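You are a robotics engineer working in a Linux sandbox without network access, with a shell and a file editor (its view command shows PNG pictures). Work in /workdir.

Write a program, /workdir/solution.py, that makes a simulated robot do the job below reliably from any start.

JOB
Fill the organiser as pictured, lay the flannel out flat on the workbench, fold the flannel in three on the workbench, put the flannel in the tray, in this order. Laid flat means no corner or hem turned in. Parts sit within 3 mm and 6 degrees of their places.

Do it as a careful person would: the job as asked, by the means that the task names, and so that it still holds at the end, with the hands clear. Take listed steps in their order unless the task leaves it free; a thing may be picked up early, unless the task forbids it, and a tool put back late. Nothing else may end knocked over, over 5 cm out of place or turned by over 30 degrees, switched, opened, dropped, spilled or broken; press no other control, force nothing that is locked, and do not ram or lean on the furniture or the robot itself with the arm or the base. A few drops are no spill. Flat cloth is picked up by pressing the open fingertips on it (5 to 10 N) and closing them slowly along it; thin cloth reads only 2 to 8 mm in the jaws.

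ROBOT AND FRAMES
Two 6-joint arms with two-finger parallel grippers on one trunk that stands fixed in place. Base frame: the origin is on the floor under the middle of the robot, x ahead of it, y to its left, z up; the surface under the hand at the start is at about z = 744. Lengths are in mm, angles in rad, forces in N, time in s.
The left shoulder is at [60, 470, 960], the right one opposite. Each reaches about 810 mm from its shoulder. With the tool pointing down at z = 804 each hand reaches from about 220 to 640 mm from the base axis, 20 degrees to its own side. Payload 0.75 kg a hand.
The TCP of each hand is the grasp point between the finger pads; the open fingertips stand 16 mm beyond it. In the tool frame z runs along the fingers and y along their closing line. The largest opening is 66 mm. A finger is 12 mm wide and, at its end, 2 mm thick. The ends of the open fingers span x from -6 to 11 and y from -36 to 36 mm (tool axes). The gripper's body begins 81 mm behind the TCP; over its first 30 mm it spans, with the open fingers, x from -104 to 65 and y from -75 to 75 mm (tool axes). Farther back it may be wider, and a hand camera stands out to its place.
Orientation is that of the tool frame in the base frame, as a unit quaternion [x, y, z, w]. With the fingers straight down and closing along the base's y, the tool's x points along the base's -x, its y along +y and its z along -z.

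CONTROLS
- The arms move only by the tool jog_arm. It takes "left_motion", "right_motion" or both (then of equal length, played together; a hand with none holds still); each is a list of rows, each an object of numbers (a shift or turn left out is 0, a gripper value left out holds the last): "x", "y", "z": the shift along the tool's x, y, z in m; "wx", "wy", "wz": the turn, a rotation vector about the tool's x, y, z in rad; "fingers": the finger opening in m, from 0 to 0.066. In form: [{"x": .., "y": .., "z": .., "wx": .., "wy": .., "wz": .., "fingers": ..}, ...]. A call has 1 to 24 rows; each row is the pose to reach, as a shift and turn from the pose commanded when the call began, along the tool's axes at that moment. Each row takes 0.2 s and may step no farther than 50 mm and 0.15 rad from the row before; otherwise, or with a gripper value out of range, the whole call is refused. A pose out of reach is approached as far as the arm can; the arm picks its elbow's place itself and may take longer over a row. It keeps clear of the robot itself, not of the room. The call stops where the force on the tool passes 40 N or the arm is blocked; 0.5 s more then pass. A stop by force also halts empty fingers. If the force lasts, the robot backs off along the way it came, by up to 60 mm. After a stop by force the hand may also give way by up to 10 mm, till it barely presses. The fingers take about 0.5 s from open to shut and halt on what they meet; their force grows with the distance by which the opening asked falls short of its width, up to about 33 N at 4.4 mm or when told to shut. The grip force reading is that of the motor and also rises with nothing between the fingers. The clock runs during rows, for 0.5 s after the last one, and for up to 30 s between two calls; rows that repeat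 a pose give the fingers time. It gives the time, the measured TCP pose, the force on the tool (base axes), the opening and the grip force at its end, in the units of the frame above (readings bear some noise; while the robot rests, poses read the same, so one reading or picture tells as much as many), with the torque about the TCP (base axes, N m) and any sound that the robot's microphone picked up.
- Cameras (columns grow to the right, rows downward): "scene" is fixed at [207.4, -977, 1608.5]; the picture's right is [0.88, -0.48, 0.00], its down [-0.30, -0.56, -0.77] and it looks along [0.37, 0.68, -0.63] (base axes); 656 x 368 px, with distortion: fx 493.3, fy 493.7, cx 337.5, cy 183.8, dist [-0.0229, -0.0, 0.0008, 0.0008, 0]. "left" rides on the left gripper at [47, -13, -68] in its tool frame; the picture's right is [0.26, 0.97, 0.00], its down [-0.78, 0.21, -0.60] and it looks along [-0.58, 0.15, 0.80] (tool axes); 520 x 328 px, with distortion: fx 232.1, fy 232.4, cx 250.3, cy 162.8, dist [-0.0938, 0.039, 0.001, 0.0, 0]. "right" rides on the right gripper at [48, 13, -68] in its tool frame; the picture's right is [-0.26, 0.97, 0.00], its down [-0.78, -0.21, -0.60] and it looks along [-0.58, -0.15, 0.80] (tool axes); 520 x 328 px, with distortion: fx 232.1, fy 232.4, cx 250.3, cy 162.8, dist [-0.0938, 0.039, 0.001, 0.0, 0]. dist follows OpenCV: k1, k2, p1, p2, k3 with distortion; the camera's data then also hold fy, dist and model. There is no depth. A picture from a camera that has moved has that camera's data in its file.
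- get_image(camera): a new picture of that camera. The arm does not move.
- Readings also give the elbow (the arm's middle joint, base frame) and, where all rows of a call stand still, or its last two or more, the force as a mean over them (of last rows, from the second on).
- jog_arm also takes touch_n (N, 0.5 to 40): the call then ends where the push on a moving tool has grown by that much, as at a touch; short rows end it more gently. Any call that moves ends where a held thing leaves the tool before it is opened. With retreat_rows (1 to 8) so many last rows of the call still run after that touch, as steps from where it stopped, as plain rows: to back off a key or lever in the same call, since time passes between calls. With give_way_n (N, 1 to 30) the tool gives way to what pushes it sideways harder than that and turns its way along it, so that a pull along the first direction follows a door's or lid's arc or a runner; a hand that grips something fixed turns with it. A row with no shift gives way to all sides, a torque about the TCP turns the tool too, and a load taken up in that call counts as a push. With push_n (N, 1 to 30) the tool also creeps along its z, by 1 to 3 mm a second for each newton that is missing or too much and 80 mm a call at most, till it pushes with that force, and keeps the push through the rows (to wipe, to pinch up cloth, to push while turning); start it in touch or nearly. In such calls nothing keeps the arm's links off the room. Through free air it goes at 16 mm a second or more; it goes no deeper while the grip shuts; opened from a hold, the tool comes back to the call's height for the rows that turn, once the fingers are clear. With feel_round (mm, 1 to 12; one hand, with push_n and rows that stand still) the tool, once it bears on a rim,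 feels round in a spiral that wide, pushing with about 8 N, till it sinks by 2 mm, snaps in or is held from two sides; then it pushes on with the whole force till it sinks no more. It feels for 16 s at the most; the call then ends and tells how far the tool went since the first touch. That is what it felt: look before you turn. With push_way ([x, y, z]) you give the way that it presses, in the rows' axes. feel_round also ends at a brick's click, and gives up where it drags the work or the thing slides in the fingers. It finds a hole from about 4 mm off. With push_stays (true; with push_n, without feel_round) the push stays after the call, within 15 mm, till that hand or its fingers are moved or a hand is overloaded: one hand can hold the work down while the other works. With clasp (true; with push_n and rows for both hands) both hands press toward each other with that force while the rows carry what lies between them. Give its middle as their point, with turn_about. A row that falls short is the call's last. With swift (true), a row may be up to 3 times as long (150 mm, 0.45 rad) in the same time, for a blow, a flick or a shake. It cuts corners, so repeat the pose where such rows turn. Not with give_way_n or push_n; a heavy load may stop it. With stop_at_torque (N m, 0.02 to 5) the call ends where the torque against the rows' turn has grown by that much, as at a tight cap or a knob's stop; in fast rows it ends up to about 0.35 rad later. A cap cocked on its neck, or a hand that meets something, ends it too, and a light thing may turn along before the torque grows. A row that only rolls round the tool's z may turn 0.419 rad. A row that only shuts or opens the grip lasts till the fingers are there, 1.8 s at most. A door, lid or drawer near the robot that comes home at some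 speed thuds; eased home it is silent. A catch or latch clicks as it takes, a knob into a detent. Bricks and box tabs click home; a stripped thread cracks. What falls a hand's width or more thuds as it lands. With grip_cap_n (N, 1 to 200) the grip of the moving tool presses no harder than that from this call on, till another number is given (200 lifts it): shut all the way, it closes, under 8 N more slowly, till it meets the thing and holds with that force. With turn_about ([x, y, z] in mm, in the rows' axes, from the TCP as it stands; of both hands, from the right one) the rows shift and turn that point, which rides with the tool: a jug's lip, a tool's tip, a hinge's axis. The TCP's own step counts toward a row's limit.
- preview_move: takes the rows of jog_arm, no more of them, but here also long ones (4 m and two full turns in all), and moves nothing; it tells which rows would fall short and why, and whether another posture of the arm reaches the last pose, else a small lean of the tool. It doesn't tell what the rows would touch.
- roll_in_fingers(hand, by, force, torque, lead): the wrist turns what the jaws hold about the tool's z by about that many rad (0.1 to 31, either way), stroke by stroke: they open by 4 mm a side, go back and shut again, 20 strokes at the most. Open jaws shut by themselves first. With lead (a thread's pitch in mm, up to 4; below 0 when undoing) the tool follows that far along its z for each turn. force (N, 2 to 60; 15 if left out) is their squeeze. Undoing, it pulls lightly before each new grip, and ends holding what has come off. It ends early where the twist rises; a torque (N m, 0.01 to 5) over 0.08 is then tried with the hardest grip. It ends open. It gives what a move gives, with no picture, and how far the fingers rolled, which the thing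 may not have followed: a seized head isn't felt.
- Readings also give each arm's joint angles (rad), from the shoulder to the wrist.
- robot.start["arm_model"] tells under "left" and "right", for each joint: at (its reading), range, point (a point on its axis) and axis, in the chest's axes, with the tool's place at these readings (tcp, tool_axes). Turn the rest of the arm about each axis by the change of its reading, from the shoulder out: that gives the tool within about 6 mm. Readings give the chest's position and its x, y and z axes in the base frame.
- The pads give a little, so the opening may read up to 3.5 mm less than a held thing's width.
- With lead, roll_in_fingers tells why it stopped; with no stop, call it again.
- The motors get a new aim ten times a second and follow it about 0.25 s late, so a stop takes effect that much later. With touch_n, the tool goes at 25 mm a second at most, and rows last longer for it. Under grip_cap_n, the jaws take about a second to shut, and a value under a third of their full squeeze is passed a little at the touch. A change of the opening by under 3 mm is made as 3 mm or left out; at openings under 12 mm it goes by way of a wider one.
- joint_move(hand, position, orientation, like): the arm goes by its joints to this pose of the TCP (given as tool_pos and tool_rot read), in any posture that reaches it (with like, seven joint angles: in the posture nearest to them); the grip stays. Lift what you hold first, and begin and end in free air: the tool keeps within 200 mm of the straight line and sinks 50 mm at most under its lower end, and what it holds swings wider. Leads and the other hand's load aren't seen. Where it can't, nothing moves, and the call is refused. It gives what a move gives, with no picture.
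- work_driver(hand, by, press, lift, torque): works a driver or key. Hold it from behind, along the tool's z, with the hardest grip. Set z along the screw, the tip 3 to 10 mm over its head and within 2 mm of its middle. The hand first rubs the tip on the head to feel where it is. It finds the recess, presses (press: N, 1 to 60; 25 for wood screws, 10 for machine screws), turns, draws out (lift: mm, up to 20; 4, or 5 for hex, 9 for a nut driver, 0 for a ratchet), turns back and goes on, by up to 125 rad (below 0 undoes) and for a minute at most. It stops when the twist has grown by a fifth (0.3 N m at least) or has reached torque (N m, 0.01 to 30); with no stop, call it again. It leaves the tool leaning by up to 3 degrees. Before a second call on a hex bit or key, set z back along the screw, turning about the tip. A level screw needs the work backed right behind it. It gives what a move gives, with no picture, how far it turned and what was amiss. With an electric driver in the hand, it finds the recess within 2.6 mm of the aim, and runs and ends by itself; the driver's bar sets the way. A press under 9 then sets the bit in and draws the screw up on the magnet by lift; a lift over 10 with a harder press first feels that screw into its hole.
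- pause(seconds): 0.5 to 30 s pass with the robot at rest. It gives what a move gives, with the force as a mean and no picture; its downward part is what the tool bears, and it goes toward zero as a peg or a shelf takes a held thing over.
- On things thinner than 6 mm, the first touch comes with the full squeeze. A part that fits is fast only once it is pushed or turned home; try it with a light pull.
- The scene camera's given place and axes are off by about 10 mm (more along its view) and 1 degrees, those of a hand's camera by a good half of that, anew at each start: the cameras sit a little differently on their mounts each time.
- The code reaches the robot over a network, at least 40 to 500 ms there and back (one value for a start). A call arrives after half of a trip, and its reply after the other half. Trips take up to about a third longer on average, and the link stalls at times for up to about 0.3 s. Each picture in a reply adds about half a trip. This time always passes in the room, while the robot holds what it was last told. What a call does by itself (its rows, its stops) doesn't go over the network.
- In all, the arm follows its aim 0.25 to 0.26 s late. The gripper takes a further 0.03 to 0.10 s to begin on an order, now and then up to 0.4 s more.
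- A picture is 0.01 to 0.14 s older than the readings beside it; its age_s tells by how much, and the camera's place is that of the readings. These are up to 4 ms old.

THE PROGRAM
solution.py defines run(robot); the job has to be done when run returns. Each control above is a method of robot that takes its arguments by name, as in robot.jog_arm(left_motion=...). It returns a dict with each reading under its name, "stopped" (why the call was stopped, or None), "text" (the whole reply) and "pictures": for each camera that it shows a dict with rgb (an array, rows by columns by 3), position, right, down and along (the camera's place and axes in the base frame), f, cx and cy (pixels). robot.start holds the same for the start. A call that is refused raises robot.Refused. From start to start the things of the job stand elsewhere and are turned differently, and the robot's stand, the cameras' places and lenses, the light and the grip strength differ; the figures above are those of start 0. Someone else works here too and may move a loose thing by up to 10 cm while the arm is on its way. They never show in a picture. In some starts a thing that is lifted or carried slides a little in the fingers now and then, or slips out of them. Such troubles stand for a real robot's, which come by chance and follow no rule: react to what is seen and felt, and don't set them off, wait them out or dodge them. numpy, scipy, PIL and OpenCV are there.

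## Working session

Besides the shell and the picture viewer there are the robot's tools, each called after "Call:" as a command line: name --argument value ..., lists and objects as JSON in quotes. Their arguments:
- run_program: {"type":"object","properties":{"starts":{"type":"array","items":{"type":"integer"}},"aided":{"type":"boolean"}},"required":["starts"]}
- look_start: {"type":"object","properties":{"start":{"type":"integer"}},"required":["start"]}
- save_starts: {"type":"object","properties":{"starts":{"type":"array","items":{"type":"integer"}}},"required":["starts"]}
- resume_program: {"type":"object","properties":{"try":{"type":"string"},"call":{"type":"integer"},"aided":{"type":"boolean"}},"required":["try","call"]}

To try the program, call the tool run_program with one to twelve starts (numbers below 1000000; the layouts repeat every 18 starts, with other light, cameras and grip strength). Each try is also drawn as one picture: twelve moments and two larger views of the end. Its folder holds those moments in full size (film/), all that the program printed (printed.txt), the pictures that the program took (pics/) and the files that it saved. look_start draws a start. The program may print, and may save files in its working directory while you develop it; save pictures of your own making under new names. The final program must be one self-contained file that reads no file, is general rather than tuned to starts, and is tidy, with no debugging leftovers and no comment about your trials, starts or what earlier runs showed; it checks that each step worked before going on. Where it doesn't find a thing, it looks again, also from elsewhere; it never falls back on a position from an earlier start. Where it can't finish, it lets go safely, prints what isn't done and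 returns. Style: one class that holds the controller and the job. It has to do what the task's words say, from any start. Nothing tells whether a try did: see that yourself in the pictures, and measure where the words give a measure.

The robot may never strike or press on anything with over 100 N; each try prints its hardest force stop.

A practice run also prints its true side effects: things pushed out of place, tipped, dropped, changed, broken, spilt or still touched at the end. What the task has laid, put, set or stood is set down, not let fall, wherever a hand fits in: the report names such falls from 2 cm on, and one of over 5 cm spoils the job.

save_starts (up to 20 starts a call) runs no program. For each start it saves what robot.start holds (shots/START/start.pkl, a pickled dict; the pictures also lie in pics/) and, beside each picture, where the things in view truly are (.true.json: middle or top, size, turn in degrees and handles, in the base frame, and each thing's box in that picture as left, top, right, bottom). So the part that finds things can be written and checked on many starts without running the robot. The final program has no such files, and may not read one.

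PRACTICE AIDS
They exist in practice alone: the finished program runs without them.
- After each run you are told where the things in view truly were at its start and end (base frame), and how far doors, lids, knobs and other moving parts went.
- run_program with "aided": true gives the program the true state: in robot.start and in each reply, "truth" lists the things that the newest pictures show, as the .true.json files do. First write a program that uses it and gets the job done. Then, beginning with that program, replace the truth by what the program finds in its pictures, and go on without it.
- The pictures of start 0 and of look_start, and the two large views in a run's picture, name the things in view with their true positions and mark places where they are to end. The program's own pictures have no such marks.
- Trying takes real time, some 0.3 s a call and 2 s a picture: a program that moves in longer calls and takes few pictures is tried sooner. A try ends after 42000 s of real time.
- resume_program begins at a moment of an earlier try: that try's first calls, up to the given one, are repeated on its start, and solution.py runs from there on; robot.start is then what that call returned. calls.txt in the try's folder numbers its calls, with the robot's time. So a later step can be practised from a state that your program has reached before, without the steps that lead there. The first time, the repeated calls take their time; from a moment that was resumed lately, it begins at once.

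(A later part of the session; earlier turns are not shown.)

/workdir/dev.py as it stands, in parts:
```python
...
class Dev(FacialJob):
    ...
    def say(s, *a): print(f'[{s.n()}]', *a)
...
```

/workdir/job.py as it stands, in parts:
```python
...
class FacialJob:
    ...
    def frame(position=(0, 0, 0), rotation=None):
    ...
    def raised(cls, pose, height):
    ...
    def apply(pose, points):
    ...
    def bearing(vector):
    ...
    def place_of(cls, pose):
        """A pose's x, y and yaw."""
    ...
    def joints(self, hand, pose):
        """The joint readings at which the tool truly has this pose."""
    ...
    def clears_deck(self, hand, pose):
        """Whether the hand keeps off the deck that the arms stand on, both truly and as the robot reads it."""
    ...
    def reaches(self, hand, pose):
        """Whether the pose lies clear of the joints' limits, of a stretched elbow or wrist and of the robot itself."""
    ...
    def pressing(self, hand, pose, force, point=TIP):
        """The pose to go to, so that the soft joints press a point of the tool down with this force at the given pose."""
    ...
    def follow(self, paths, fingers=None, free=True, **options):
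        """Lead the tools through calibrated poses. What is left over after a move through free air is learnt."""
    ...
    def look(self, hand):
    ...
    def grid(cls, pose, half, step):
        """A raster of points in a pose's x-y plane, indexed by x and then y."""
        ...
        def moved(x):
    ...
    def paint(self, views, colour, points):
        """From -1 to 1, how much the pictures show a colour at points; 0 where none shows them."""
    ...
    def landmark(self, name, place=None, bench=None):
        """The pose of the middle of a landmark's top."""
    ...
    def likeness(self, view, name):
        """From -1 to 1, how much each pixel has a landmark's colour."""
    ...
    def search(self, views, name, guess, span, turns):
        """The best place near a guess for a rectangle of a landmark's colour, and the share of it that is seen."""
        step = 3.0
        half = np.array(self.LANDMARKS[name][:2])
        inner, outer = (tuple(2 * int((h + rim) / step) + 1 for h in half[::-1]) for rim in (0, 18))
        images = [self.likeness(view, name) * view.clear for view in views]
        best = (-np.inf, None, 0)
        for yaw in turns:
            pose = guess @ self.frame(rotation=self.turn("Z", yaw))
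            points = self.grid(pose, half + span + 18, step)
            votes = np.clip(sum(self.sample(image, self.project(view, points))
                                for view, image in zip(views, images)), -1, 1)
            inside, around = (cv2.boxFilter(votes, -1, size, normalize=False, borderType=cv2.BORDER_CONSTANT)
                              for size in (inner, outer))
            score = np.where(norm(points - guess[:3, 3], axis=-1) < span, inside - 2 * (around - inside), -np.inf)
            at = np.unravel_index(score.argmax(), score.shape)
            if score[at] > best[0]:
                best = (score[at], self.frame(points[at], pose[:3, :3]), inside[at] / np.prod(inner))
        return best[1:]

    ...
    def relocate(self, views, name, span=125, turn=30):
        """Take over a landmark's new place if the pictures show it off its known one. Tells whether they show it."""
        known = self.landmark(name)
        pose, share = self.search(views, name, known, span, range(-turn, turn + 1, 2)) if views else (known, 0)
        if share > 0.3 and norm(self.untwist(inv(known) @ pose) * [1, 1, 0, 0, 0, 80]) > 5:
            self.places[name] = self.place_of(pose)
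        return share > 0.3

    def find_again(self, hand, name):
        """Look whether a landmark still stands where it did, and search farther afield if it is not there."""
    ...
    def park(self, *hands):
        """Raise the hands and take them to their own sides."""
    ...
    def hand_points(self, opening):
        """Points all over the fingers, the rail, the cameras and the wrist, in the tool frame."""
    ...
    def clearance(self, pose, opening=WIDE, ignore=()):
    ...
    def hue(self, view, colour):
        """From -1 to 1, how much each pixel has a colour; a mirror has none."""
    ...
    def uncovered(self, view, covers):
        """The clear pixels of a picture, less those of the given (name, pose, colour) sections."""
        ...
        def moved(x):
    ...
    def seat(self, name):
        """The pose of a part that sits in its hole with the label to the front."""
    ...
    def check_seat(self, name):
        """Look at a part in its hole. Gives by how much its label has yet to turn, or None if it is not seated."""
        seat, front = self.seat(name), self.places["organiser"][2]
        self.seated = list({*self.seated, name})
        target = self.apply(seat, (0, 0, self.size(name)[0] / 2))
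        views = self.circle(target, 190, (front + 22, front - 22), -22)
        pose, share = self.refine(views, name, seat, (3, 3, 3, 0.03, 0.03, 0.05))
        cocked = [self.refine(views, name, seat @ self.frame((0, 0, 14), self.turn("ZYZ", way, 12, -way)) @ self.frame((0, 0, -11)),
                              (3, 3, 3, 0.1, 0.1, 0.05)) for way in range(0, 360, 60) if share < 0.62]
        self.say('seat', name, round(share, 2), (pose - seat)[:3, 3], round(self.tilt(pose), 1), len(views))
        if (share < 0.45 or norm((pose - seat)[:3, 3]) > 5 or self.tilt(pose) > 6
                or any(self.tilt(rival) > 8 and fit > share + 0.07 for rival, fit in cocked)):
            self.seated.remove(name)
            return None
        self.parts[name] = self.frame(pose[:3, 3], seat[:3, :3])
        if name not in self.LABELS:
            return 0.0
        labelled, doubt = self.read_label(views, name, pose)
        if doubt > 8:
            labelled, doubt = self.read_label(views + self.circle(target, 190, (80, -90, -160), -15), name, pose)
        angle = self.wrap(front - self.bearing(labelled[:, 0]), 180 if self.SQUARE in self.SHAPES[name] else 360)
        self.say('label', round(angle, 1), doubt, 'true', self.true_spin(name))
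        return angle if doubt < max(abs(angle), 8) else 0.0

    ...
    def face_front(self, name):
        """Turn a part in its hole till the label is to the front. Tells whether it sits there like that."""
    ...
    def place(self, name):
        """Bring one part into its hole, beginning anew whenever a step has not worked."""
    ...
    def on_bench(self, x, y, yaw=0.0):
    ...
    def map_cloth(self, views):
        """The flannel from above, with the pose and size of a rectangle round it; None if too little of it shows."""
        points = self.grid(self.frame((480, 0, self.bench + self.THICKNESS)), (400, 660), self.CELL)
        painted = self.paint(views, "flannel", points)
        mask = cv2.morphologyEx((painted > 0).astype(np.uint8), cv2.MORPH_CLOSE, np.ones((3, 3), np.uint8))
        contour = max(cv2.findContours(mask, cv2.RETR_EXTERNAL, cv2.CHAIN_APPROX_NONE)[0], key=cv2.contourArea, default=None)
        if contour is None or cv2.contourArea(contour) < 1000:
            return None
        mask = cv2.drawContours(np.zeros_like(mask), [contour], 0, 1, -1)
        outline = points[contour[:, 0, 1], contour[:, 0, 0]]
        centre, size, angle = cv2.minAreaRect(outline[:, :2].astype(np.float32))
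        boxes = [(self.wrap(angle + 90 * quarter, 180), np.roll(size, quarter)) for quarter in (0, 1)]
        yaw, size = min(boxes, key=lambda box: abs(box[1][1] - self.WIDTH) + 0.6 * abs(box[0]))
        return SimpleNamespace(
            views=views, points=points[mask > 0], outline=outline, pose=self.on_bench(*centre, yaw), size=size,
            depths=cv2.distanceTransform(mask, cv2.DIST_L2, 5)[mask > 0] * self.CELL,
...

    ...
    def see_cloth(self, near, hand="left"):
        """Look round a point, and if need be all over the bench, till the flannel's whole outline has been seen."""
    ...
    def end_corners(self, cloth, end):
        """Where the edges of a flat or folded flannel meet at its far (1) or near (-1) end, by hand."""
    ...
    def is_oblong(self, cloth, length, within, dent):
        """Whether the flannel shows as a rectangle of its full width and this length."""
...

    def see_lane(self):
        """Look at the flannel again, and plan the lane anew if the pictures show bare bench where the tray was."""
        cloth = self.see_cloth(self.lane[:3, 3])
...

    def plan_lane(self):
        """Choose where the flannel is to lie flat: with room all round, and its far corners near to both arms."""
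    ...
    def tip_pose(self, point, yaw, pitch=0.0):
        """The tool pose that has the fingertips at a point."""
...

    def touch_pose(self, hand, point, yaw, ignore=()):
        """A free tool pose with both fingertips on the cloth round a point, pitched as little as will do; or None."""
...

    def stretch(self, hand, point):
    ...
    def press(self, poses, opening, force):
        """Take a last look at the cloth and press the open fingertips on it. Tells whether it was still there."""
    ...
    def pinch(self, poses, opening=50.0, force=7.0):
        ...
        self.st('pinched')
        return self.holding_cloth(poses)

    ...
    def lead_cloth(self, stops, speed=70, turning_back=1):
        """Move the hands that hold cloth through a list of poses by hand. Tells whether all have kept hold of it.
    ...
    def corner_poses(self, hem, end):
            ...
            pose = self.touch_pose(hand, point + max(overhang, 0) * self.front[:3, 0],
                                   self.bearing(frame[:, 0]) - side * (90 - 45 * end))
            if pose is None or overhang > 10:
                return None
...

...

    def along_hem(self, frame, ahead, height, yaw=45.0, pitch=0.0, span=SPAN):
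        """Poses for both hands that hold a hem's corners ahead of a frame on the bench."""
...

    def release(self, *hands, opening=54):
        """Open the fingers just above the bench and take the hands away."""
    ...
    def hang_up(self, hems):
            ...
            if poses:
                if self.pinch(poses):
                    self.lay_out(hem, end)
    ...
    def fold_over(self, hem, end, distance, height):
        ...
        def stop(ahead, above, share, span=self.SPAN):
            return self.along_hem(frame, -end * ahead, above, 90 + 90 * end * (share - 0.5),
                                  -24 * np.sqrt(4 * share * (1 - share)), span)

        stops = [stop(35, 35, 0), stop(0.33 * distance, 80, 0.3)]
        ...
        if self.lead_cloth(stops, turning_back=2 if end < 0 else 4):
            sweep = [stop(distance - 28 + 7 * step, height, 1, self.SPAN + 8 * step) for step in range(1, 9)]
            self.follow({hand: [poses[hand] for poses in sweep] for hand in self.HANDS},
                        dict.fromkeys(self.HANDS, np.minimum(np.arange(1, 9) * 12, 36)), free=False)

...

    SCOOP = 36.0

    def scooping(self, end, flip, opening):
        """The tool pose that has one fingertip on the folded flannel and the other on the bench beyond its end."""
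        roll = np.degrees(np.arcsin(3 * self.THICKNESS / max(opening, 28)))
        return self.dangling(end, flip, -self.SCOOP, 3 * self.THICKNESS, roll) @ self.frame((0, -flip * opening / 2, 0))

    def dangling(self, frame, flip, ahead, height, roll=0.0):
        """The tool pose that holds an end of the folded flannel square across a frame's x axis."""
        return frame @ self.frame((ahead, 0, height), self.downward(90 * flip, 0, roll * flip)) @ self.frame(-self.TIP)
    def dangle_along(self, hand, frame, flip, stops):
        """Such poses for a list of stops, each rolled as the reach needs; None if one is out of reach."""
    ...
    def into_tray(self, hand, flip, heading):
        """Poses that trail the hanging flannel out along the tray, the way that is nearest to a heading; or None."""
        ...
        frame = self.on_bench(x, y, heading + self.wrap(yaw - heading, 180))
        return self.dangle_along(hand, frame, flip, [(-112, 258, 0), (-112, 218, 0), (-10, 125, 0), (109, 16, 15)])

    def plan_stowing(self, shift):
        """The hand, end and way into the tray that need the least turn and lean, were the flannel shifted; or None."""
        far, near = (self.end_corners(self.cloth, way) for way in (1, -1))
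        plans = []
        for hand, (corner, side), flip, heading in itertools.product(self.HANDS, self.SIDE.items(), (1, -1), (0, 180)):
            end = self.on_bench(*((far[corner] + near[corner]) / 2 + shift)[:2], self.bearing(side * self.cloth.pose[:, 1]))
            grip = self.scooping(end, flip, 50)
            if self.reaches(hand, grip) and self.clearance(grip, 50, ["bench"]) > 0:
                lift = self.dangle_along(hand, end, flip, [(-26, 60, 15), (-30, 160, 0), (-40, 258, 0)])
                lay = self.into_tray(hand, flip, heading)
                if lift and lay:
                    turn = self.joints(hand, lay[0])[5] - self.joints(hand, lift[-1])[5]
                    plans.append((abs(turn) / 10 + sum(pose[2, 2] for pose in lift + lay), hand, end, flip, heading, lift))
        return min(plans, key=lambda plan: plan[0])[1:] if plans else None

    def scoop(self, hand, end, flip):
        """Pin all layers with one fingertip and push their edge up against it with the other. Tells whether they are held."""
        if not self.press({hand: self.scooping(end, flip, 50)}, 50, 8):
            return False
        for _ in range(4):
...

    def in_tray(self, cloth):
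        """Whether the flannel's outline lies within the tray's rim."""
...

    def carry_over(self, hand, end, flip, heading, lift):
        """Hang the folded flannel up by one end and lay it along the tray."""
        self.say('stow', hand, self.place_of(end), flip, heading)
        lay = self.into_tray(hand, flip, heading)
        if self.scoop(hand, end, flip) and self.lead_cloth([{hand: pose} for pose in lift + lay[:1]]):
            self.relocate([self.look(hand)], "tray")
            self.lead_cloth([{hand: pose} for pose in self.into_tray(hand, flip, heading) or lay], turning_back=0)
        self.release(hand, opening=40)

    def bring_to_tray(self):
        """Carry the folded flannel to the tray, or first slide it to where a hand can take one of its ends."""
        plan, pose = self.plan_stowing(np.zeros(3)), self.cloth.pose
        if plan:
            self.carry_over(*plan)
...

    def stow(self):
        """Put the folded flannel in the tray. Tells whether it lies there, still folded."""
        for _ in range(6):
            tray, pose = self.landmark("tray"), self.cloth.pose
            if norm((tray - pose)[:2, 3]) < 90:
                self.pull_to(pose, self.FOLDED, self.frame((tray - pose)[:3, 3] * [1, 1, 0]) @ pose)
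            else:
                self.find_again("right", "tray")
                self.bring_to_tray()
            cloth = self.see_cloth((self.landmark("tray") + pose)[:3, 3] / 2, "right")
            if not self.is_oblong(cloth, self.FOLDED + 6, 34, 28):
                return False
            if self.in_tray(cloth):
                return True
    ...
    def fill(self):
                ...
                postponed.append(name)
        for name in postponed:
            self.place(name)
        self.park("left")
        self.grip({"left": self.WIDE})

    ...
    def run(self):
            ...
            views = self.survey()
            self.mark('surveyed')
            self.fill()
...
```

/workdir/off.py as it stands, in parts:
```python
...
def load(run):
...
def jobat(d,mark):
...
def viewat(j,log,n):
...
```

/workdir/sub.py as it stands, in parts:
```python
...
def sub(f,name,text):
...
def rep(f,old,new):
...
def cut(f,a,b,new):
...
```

View /workdir/tmp/a.png

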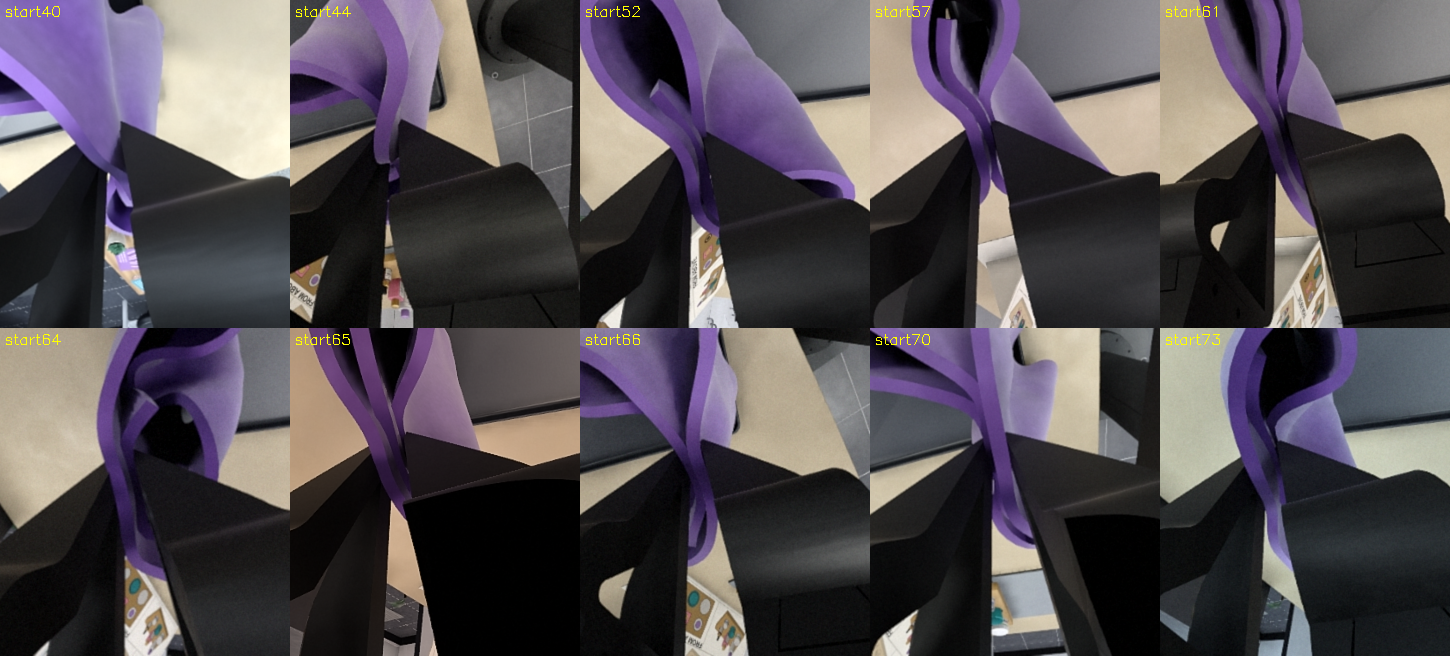

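```bash
cd /workdir && python3 pn.py 041 | sed 's/,z[-0-9]*,c[-0-9]*//g; s/,e[-0-9]*//g'; grep -c "held" runs/041*/out.txt | tr '\n' ' '; python3 o3.py 041 | grep "^==" | cut -c1-200
```

```text
start57 | F9,6=2.4 F17,4=4.5 | N0,4=2.7 N-2,7=0.0 | N1,0=2.4 N-7,11=2.4 | F11,8=5.7 F9,1=5.7
start61 | F7,8=2.9 F13,3=4.8 | N5,8=2.4 N9,4=2.4 | F10,6=2.9 F-0,2=3.4
start64 | F3,8=2.6 F15,4=6.1 | N7,10=4.1 N2,8=3.8 | F10,2=3.8 F8,4=4.1
start65 | F8,8=3.3 F6,7=2.6 | N1,9=4.0 N9,1=2.6 | F14,7=5.9 F12,5=3.6 | N1,9=3.6 N1,6=3.3 | F11,6=4.0 F1,4=2.6
start66 | F7,10=3.2 F11,6=4.6 | N6,7=2.3 N6,4=2.3 | F7,6=2.6 F-1,1=2.6
start70 | F6,10=3.1 F11,5=5.9 | F8,5=4.5 F8,9=4.2 | N7,11=2.4 N10,5=0.0 | N8,10=3.8 N12,2=2.8 | F7,1=2.8 F7,1=3.5
start73 | F2,7=2.6 F12,1=4.4 | N13,10=4.1 N11,6=3.7 | N7,9=4.1 N6,2=5.5 | F-0,7=3.7 F4,5=2.6
runs/041_start57/out.txt:13 runs/041_start61/out.txt:12 runs/041_start64/out.txt:14 runs/041_start65/out.txt:14 runs/041_start66/out.txt:13 runs/041_start70/out.txt:14 runs/041_start73/out.txt:16 runs/041_start77/out.txt:20 == start57 L3: cle(t89) REPOS@56 cle. ton. ser. lab-4(3)/-3 TURN cla. cup. eye. [259: 226x244 .41 h58]
== start61 L7: cle. ton. ser. cla. cup. eye. lab7(2)/6 TURN [232: 225x248 .41 h56]
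== start64 L10: cle. ton. ser. lab-5(3)/-4 TURN cla. cup. eye REPOS@229 eye.. [291: 227x246 .41 h57]
== start65 L11: cle. ton. ser. cla L0.06 cla. cup. eye REPOS@217 eye. [270: 226x246 .41 h55]
== start66 L12: cle. lab-4.9(1)/-6 TURN ton. ser. lab-4(2)/-3 TURN cla.. cup. eye. [252: 227x246 .41 h56]
== start70 L16: cle. ton. ser. lab-4(2)/-3 TURN cla. cup. eye. [333: 227x245 .41 h57]
== start73 L1: cle. ton. ser(t90) REPOS@111 L0.1 ser(t90) REPOS@137 ser. cla. cup H(0.78 z5.3 r-1.). eye REPOS@249 eye. [297: 227x247 .41 h58]
== start77 L5: cle. ton. ser...... S0.35 ser H(0.61 z3.2 r-6.3).. cla. cup L0.43. eye. lab4(2)/1 TURN | [336] POSTPONED the organiser was not found again | Not done: fill the organiser; lay the flanne
```

```bash
cd /workdir && python3 - <<'E'
from sub import *
# filling
rep('60','for way in range(0, 360, 60) if share < 0.62]','for way in range(0, 360, 60) if share < 0.62 and name == "cup"]')
rep('40','''        images = [self.likeness(view, name) * view.clear for view in views]
''','''        covers = [(part, self.parts[part], colour) for part in self.seated for colour in self.SHAPES[part]]
        images = [self.likeness(view, name) * self.uncovered(view, covers) * (self.hue(view, "flannel") < 0)
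                  for view in views]
''')
rep('90','''        for name in postponed:
            self.place(name)
''','''        for name in postponed:
            if not self.face_front(name):
                self.place(name)
''')
# cloth
sub('80','touch_pose','''
    def touch_pose(self, hand, point, yaw, ignore=(), divide=None):
        """A free tool pose with both fingertips on the cloth round a point, pitched as little as will do; or None.

        The hand keeps to its own side of the x axis of `divide`, if that is given.
        """
        point, body = np.r_[point[:2], self.bench + self.THICKNESS], self.hand_points(50)
        options = itertools.product(range(-39, 40, 3), range(-18, 19, 6)) if self.stretch(hand, point) < 730 else []
        for pitch, astray in sorted(options, key=lambda option: abs(option[0]) + 3 * abs(option[1])):
            pose = self.tip_pose(point, yaw + astray, pitch)
            if (self.reaches(hand, pose) and self.joints(hand, self.raised(pose, 40))[2] > 0.5
                    and self.clears_deck(hand, self.frame((-12, 0, -25)) @ pose)
                    and (divide is None or min(self.apply(inv(divide) @ pose, body)[:, 1] * self.SIDE[hand]) > 15)
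                    and self.clearance(pose, 50, ["bench", *ignore]) > 2):
                return pose
        return None
''')
rep('80','''self.bearing(frame[:, 0]) - side * (90 - 45 * end))
''','''self.bearing(frame[:, 0]) - side * (90 - 45 * end), divide=frame)
''')
sub('80','pinch','''
    def pinch(self, poses, opening, force, least):
        """Press the open fingertips on the cloth and close them slowly. `poses` gives the tool poses for an opening.

        Tells whether the fingers of every hand have stopped short of the least opening.
        """
        hands = poses(opening)
        if not self.press(hands, opening, force):
            return False
        for _ in range(4):
            openings = np.r_[np.arange(min(self.arms[hand].opening for hand in hands) - 4, 3, -4), 0, 0]
            paths = {hand: [self.pressing(hand, self.arms[hand].drift @ poses(width)[hand], force) for width in openings]
                     for hand in hands}
            if not self.follow(paths, dict.fromkeys(hands, openings), free=False):
                break
        self.st('pinched' if len(hands) > 1 else 'scooped')
        return self.holding_cloth(hands, least)

    def pinch_corners(self, poses):
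        """Pinch up both corners of a hem. The hands draw in meanwhile, so as not to pull it from under each other."""
        def drawn_in(opening):
            return {hand: pose @ self.frame((0, self.SIDE[hand] * (opening - 50) / 5, 0)) for hand, pose in poses.items()}

        return self.pinch(drawn_in, 50, 7, 0.8)
''')
sub('80','holding_cloth','''
    def holding_cloth(self, hands, least=0.8):
        return all(self.arms[hand].opening > least for hand in hands)
''')
rep('80','if self.pinch(poses):','if self.pinch_corners(poses):')
rep('80','height, yaw=45.0, pitch=0.0, span=SPAN):','height, yaw=45.0, pitch=-8.0, span=SPAN):')
rep('80','-24 * np.sqrt(4 * share * (1 - share)), span)\n','''-8 - 16 * np.sqrt(4 * share * (1 - share)), span)

        def swept(hand, step):
            poses = [stop(distance - 28 + 7 * step, height + rise, 1, self.SPAN + wider)[hand]
                     for wider in (8 * step, 4 * step, 0) for rise in (0, 6, 12)]
            return next((pose for pose in poses if self.clearance(pose, 54, ["bench"]) > 4), poses[-1])
''')
cut('80','            sweep = [stop(','                        dict.fromkeys(self.HANDS, np.min','''            self.follow({hand: [swept(hand, step) for step in range(1, 9)] for hand in self.HANDS},
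''')
sub('85','scoop','')
rep('85','    SCOOP = 36.0','    # The opening with which an end of the folded flannel is taken, and how far in the inner fingertip pins it.\n    GAPE, SCOOP = 58.0, 46.0')
sub('85','scooping','''
    def scooping(self, end, flip, opening):
        """The tool pose that has one fingertip on the folded flannel and the other on the bench beyond its end."""
        roll = np.degrees(np.arcsin(3 * self.THICKNESS / max(opening, 28)))
        pinned = self.dangling(end, flip, -self.SCOOP, 3 * self.THICKNESS, roll)
        return pinned @ self.frame((0, -flip * max(opening, 8) / 2, 0))
''')
rep('85','grip = self.scooping(end, flip, 50)','grip = self.scooping(end, flip, self.GAPE)')
rep('85','self.clearance(grip, 50, ["bench"])','self.clearance(grip, self.GAPE, ["bench"])')
rep('85','[(-26, 60, 15), (-30, 160, 0), (-40, 258, 0)]','[(-36, 60, 15), (-40, 160, 0), (-50, 255, 0)]')
rep('85','[(-112, 258, 0), (-112, 218, 0), (-10, 125, 0), (109, 16, 15)]','[(-175, 255, 0), (-30, 168, 0), (99, 16, 15)]')
sub('85','carry_over','''
    def carry_over(self, hand, end, flip, heading, lift):
        """Push up an end of the folded flannel against the fingertip that pins it, hang it up and lay it along the tray."""
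        self.say('stow', hand, self.place_of(end), flip, heading)
        lay = self.into_tray(hand, flip, heading)
        if (self.pinch(lambda opening: {hand: self.scooping(end, flip, opening)}, self.GAPE, 8, 5.5)
                and self.lead_cloth([{hand: pose} for pose in lift + lay[:1]])):
            view = self.look(hand)
            if self.tray_is_gone([view]):
                self.relocate([view], "tray")
            self.lead_cloth([{hand: pose} for pose in self.into_tray(hand, flip, heading) or lay], turning_back=0)
        self.release(hand, opening=40)
''')
sub('70','see_lane','''
    def tray_is_gone(self, views):
        """Whether the pictures show bare bench where the tray was."""
        return np.mean(self.paint(views, "bench", self.grid(self.landmark("tray"), (140, 95), 5)) > 0) > 0.03

    def see_lane(self):
        """Look at the flannel again, and plan the lane anew if the tray has been moved."""
        cloth = self.see_cloth(self.lane[:3, 3])
        if self.tray_is_gone(cloth.views):
            self.say('TRAY MOVED')
            self.find_again("right", "tray")
            self.park("right")
            self.plan_lane()
        return cloth
''')
E
python3 build.py - && python3 - <<'E'
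from off import *
d=load('041_start77'); L=d['log']; j=jobat(d,'surveyed'); j.seated=list(j.HOLES)[:5]; j.parts={n:j.seat(n) for n in j.HOLES}
V=[viewat(j,L,n) for n in (330,332,334,336)]
for vs,a in((V[:2],(125,range(-30,31,2))),(V,(330,range(-90,91,2)))):
    p,s=j.search(vs,'organiser',j.landmark('organiser'),*a); print(j.place_of(p)-j.places['organiser'],s)
for st in (57,61,64,65,66,70,73):
    d=load(f'041_start{st}'); L=d['log']; j=jobat(d,'surveyed'); V=[viewat(j,L,n) for n in d['keep'][-1][2]]
    T0=j.old_truth['tray']; T1=[t for r in L for t in r.get('truth',[]) if t['name']=='tray'][-1]
    p,s=j.search(V,'tray',j.landmark('tray'),125,range(-30,31,2)); print(st,j.place_of(p)-j.places['tray'],round(s,2),np.subtract(T1['centre'],T0['centre'])[:2],T1['yaw']-T0['yaw'],np.mean(j.paint(V,"bench",j.grid(j.landmark("tray"),(140,95),5))>0).round(3),[np.mean(j.paint([viewat(j,L,n) for n in k[2]],"bench",j.grid(j.landmark("tray"),(140,95),5))>0).round(3).item() for k in d['keep'][:-1]])
E
```

```text
[0. 0. 0.] 0.3880349041276963
[0.1 3.  0. ] 0.3953238224637681
57 [ 0.  0. -0.] 0.37 [0. 0.] 0.0 0.0 [0.0, 0.0, 0.0, 0.0, 0.0, 0.0]
61 [  7.1 -18.8  -2. ] 0.35 [  6. -17.] -2.0 0.041 [0.0, 0.0, 0.0, 0.012, 0.012, 0.008]
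64 [ 10.5 -17.2   0. ] 0.41 [ 10. -16.] -1.0 0.045 [0.003, 0.001, 0.002, 0.036, 0.036, 0.036, 0.034]
65 [ 4.3 -5.2  0. ] 0.47 [ 7. -5.] 1.0 0.0 [0.0, 0.0, 0.0, 0.0, 0.0, 0.0, 0.0, 0.0, 0.0, 0.0, 0.0]
66 [0. 0. 0.] 0.37 [0. 0.] 0.0 0.0 [0.0, 0.0, 0.0, 0.0, 0.0, 0.0]
70 [ 0.1 -3.   0. ] 0.4 [ 1. -2.] 0.0 0.0 [0.0, 0.0, 0.0, 0.0, 0.0, 0.0, 0.0, 0.0, 0.0]
73 [-24.6  11.5   0. ] 0.44 [-23.  11.] 0.0 0.054 [0.0, 0.0, 0.0, 0.0, 0.0, 0.0, 0.0, 0.0]
```

```bash
cd /workdir && python3 - <<'E'
from sub import *
rep('40','share > 0.3 and norm','share > 0.23 and norm'); rep('40','return share > 0.3\n','return share > 0.23\n')
sub('85','plan_stowing','''
    def plan_stowing(self, shift):
        """The hand, end and way into the tray that need the least turn and lean, were the flannel shifted; or None."""
        far, near = (self.end_corners(self.cloth, way) for way in (1, -1))
        gape, ignore = (self.SCOOP + 2, ["bench", "tray"]) if self.at_tray(self.cloth) else (self.SCOOP + 12, ["bench"])
        plans = []
        for hand, (corner, side), flip, heading in itertools.product(self.HANDS, self.SIDE.items(), (1, -1), (0, 180)):
            end = self.on_bench(*((far[corner] + near[corner]) / 2 + shift)[:2], self.bearing(side * self.cloth.pose[:, 1]))
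            grip = self.scooping(end, flip, gape)
            if self.reaches(hand, grip) and self.clearance(grip, gape, ignore) > 0:
                lift = self.dangle_along(hand, end, flip, [(-36, 60, 15), (-40, 160, 0), (-50, 255, 0)])
                lay = self.into_tray(hand, flip, heading)
                if lift and lay:
                    turn = self.joints(hand, lay[0])[5] - self.joints(hand, lift[-1])[5]
                    bunched = max(self.FOLDED - 10 - norm(far[corner] - near[corner]), 0)
                    plans.append((abs(turn) / 10 + sum(pose[2, 2] for pose in lift + lay) + bunched / 10,
                                  hand, end, flip, gape, heading, lift))
        return min(plans, key=lambda plan: plan[0])[1:] if plans else None
''')
rep('85','    # The opening with which an end of the folded flannel is taken, and how far in the inner fingertip pins it.\n    GAPE, SCOOP = 58.0, 46.0','    # How far from its end the inner fingertip pins the folded flannel.\n    SCOOP = 46.0')
rep('85','def carry_over(self, hand, end, flip, heading, lift)','def carry_over(self, hand, end, flip, gape, heading, lift)'); rep('85','self.GAPE','gape')
rep('85','    def in_tray(self','''    def at_tray(self, cloth):
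        return norm((self.landmark("tray") - cloth.pose)[:2, 3]) < 100

    def in_tray(self''')
sub('85','stow','''
    def stow(self):
        """Put the folded flannel in the tray, again if it lands untidily. Tells whether it lies there, still folded."""
        for _ in range(6):
            self.find_again("right", "tray")
            self.bring_to_tray()
            cloth = self.see_cloth((self.landmark("tray") + self.cloth.pose)[:3, 3] / 2, "right")
            self.relocate(cloth.views, "tray")
            neat = self.is_oblong(cloth, self.FOLDED + 6, 34, 28)
            if neat and self.in_tray(cloth) or not (neat or self.at_tray(cloth)):
                return neat
        return False
''')
E
cat > e17.py <<'E'

def main(j):
    global VERBOSE
    VERBOSE=True
    j.held=None
    j.see_cloth(j.lane[:3,3])
    for k in range(3):
        j.find_again("right", "tray"); j.bring_to_tray()
        c=j.see_cloth(j.landmark('tray')[:3,3],'right'); j.relocate(c.views,'tray'); j.is_oblong(c,142,34,28); j.in_tray(c); j.robot.get_image(camera='scene')
E
python3 build.py e17.py 041_start64 fold2; python3 o3.py 041 | grep -o "tray([^ ]* [^ ]* [^ ]* [^ ]* [^ ]*"
```

```text
resume at call 415
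tray(-8 11 27 11 19)-4.2,-25.5
tray(-4 6 17 15 9)-10.2,-18.1
tray(-11 -5 17 16 6)143.1,305.2
tray(5 8 -1 -2 19)-18.6,-21.6
tray(-4 0 13 9 6)178.7,296.3
tray(0 3 11 10 7)-4.1,-29.6
tray(8 -13 6 18 13)-6.8,-16.8
tray(2 5 -1 -1 10)-11.7,-9.9
```

Call:
resume_program --try "041_start64" --call 415 --aided true

```text
start 64: the program ran to its end; ended at 974 s after 124 calls; force stops 0; side effects: none; picture: runs/042_start64/film.png
truly, at the start (base frame, mm): cleanser bottle middle [355.0, 294.0, 789.0], turned -88.0 degrees; rose toner flask middle [332.0, 478.0, 787.0], turned -63.0 degrees; serum dropper bottle middle [352.0, 369.0, 784.0], turned -88.0 degrees; clay mask pot middle [272.0, 366.0, 768.0], turned -88.0 degrees; mask mixing cup middle [276.0, 266.0, 767.0], turned -30.0 degrees; eye balm pot middle [258.0, 480.0, 766.0], turned 13.0 degrees; flannel middle [438.0, 76.0, 755.0], its own corners [[460.0, -16.0, 740.0], [452.0, 55.0, 740.0], [475.0, 260.0, 748.0], [583.0, 42.0, 742.0]], 41% lying open; workbench top [591.0, 33.0, 738.0], turned -88.0 degrees; cloth tray top [465.0, -198.0, 741.0], turned -85.0 degrees; facial kit board middle [387.0, 370.0, 741.0], turned -88.0 degrees; facial organiser middle [482.0, 374.0, 758.0], turned -88.0 degrees; tray middle [465.0, -198.0, 747.0], turned -85.0 degrees
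truly, at the end (base frame, mm): cleanser bottle middle [511.0, 441.0, 799.0], turned -86.0 degrees; rose toner flask middle [513.0, 375.0, 797.0], turned 92.0 degrees; serum dropper bottle middle [516.0, 310.0, 794.0], turned -89.0 degrees; clay mask pot middle [450.0, 438.0, 778.0], turned -86.0 degrees; mask mixing cup middle [453.0, 373.0, 777.0], turned 126.0 degrees; eye balm pot middle [456.0, 307.0, 776.0], turned -86.0 degrees; flannel middle [532.0, -215.0, 765.0], its own corners [[520.0, -151.0, 750.0], [512.0, -287.0, 750.0], [589.0, -286.0, 744.0], [600.0, -178.0, 746.0]], 25% lying open; cloth tray top [476.0, -212.0, 741.0], turned -86.0 degrees; facial kit board middle [388.0, 370.0, 741.0], turned -88.0 degrees; facial organiser middle [483.0, 374.0, 758.0], turned -88.0 degrees; tray middle [476.0, -212.0, 747.0], turned -86.0 degrees
```

```bash
cd /workdir && grep -v "pressed\|drift" runs/042_start64/out.txt | sed 's/  */ /g; s/, /,/g' | cut -c1-140; python3 cw.py 042 15 75 s
```

```text
[7] cloth 3 0.36 [347.7 43.5 1.8] [143. 260.] [[37,-123,9],[49,112,9],[-68,116,24],[-68,-114,22]] 0.37 37
[11] stow right [351.4 -81.5 -88.2] 1 0
[18] scooped r [352.4 -47.3 10.1] o8.4 [[380,-61,765],[388,149,746],[271,152,758],[303,-75,763]] 0.33 779.0
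[20] led r [350.8 -47.7 58.2] o8.1 [[378,-59,815],[387,140,746],[271,143,759],[297,-70,810]] 0.32 825.0
[22] led r [351.3 -42.9 158.8] o7.8 [[378,-48,917],[381,68,746],[264,70,752],[291,-54,919]] 0.2 926.0
[24] led r [351.7 -31.6 253.6] o7.8 [[377,-36,1012],[367,-17,782],[286,-2,776],[299,18,1016]] 0.09 1020.0
[26] led r [ 297.6 -224.5 258. ] o7.2 [[306,-196,1013],[278,-209,788],[277,-283,779],[251,-276,1020]] 0.09 1025.0
[29] led r [ 298.8 -225.6 257.5] o7.2 [[306,-197,1013],[275,-211,788],[274,-286,780],[253,-278,1020]] 0.09 1025.0
[31] led r [ 441.1 -221.5 166.4] o7.2 [[450,-193,921],[350,-200,754],[343,-308,761],[409,-286,931]] 0.19 934.0
[33] led r [ 570. -213.1 18.5] o7.0 [[579,-185,773],[375,-198,750],[365,-303,766],[600,-270,778]] 0.35 788.0
[44] cloth 3 0.42 [ 477.9 -232.5 -83.7] [159. 271.] [[-41,130,20],[-45,-95,13],[59,-116,27],[62,127,7]] 0.38 34
[44] oblong [14. 3. 26. 18.] 16
[44] in tray [ -7.7 -11.3]
[49] stow right [ 345.2 -246.6 -173.7] 1 180
[56] scooped r [ 386.9 -242.7 12.7] o13.0 [[593,-182,757],[373,-205,762],[364,-299,774],[594,-286,744]] 0.34 783.0
[58] led r [ 380.8 -241.4 61.9] o12.5 [[585,-182,752],[372,-201,805],[360,-299,819],[587,-287,744]] 0.35 821.0
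[60] led r [ 385. -241.6 160.2] o12.8 [[514,-199,751],[377,-202,903],[376,-299,928],[509,-304,744]] 0.23 928.0
[62] led r [ 393.5 -240.8 253.6] o12.8 [[427,-203,765],[386,-200,996],[386,-299,1021],[411,-321,790]] 0.09 1021.0
[64] led r [ 645.8 -208. 251.9] o12.5 [[636,-171,761],[630,-171,992],[618,-264,1011],[629,-284,792]] 0.1 1014.0
[67] led r [ 646.7 -207.6 252.8] o12.5 [[646,-172,760],[631,-171,992],[619,-263,1012],[628,-283,793]] 0.1 1014.0
[69] led r [ 504.5 -215.9 165.6] o12.8 [[606,-170,751],[498,-175,906],[492,-273,933],[586,-297,744]] 0.19 933.0
[71] led r [ 377. -220.2 18.8] o12.5 [[605,-170,751],[365,-183,761],[347,-273,782],[586,-296,744]] 0.38 784.0
[80] cloth 2 0.45 [ 477. -221. 0.] [286. 166.] [[137,55,14],[-107,40,13],[-124,-59,21],[119,-71,7]] 0.4 34
[80] oblong [ 134. 140. -81. -101.] 27
[80] in tray [ -3.8 -13.6]
[85] stow right [ 478. -297. -90.] 1 0
[92] scooped r [ 484.1 -254.2 14.7] o7.8 [[605,-176,751],[364,-187,750],[352,-288,761],[570,-301,744]] 0.36 779.0
[94] led r [ 479.3 -261.1 61. ] o7.5 [[605,-214,750],[367,-206,750],[357,-304,776],[542,-311,777]] 0.33 825.0
[96] led r [ 478.4 -255.9 160.8] o7.5 [[535,-291,783],[408,-277,790],[388,-331,876],[526,-300,871]] 0.16 927.0
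[98] led r [ 477.5 -247.2 253.4] o7.5 [[540,-281,876],[409,-270,883],[387,-323,970],[527,-291,964]] 0.17 1019.0
[100] led r [ 297.9 -226.5 253.4] o7.0 [[337,-170,875],[321,-296,880],[384,-297,959],[351,-191,972]] 0.16 1019.0
[103] led r [ 296.9 -226.7 254.7] o7.0 [[335,-168,876],[320,-294,881],[384,-295,959],[350,-190,973]] 0.16 1020.0
[105] led r [ 443.9 -218.8 168.6] o7.0 [[482,-159,790],[467,-287,794],[531,-289,873],[497,-182,886]] 0.16 934.0
[107] led r [ 572.8 -207.2 25.5] o7.0 [[528,-149,749],[514,-282,750],[593,-279,744],[603,-184,748]] 0.22 804.0
[123] cloth 5 0.27 [ 535. -226.9 -8.1] [161. 195.] [[-18,77,13],[-5,-59,13],[71,-46,7],[66,63,9]] 0.25 61
[123] oblong [ 10. 5. -82. -58.] 20
[123] in tray [3.8 0.4]
```

View /workdir/tmp/a.png

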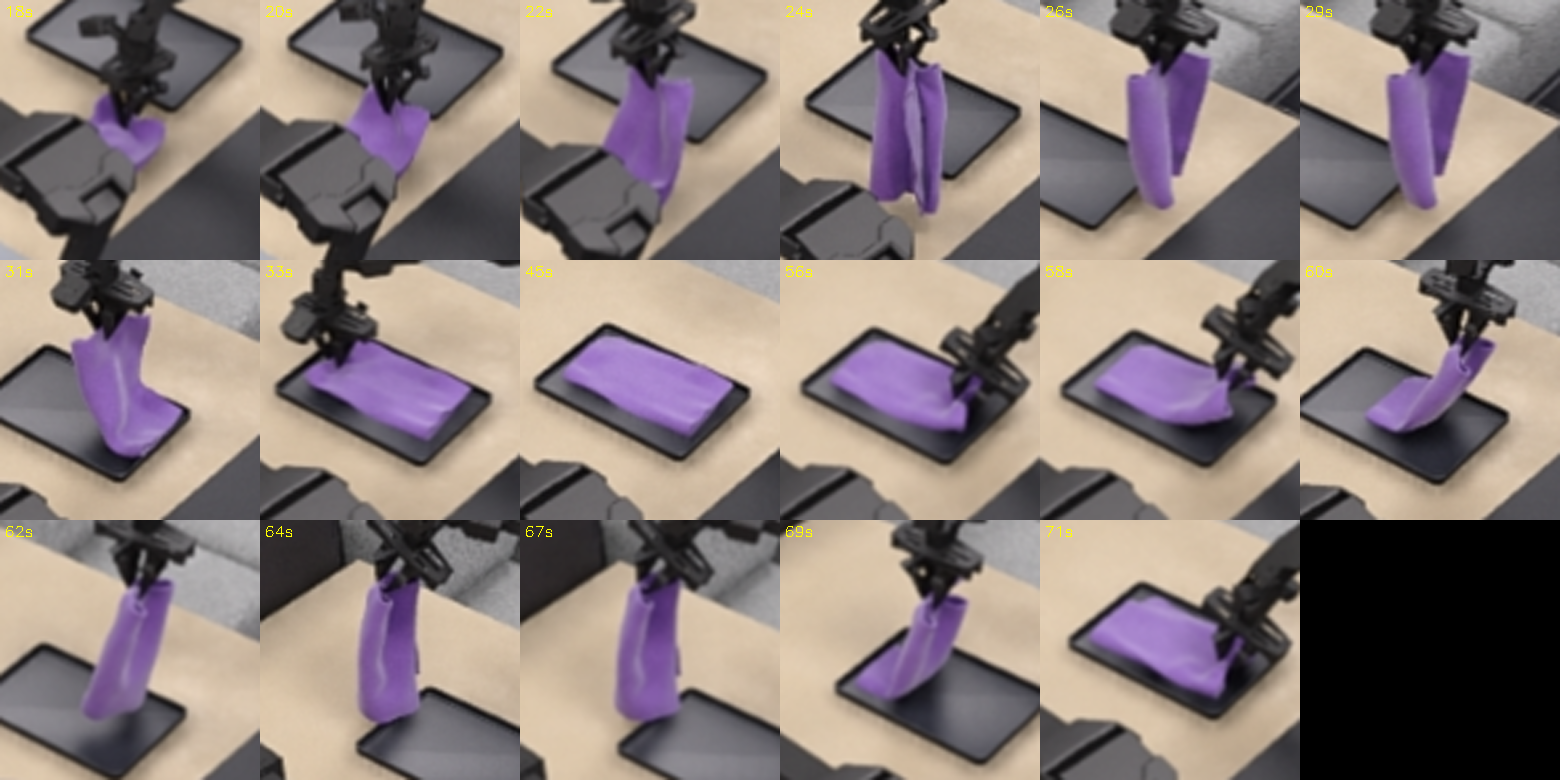

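```bash
cd /workdir && python3 - <<'E'
from sub import *
rep('70','abs(box[1][1] - self.WIDTH) + 0.6 * abs(box[0])','abs(box[1][1] - self.WIDTH - 12) + 0.35 * abs(box[0])')
E
python3 build.py e16.py
```

```text
(no output)
```

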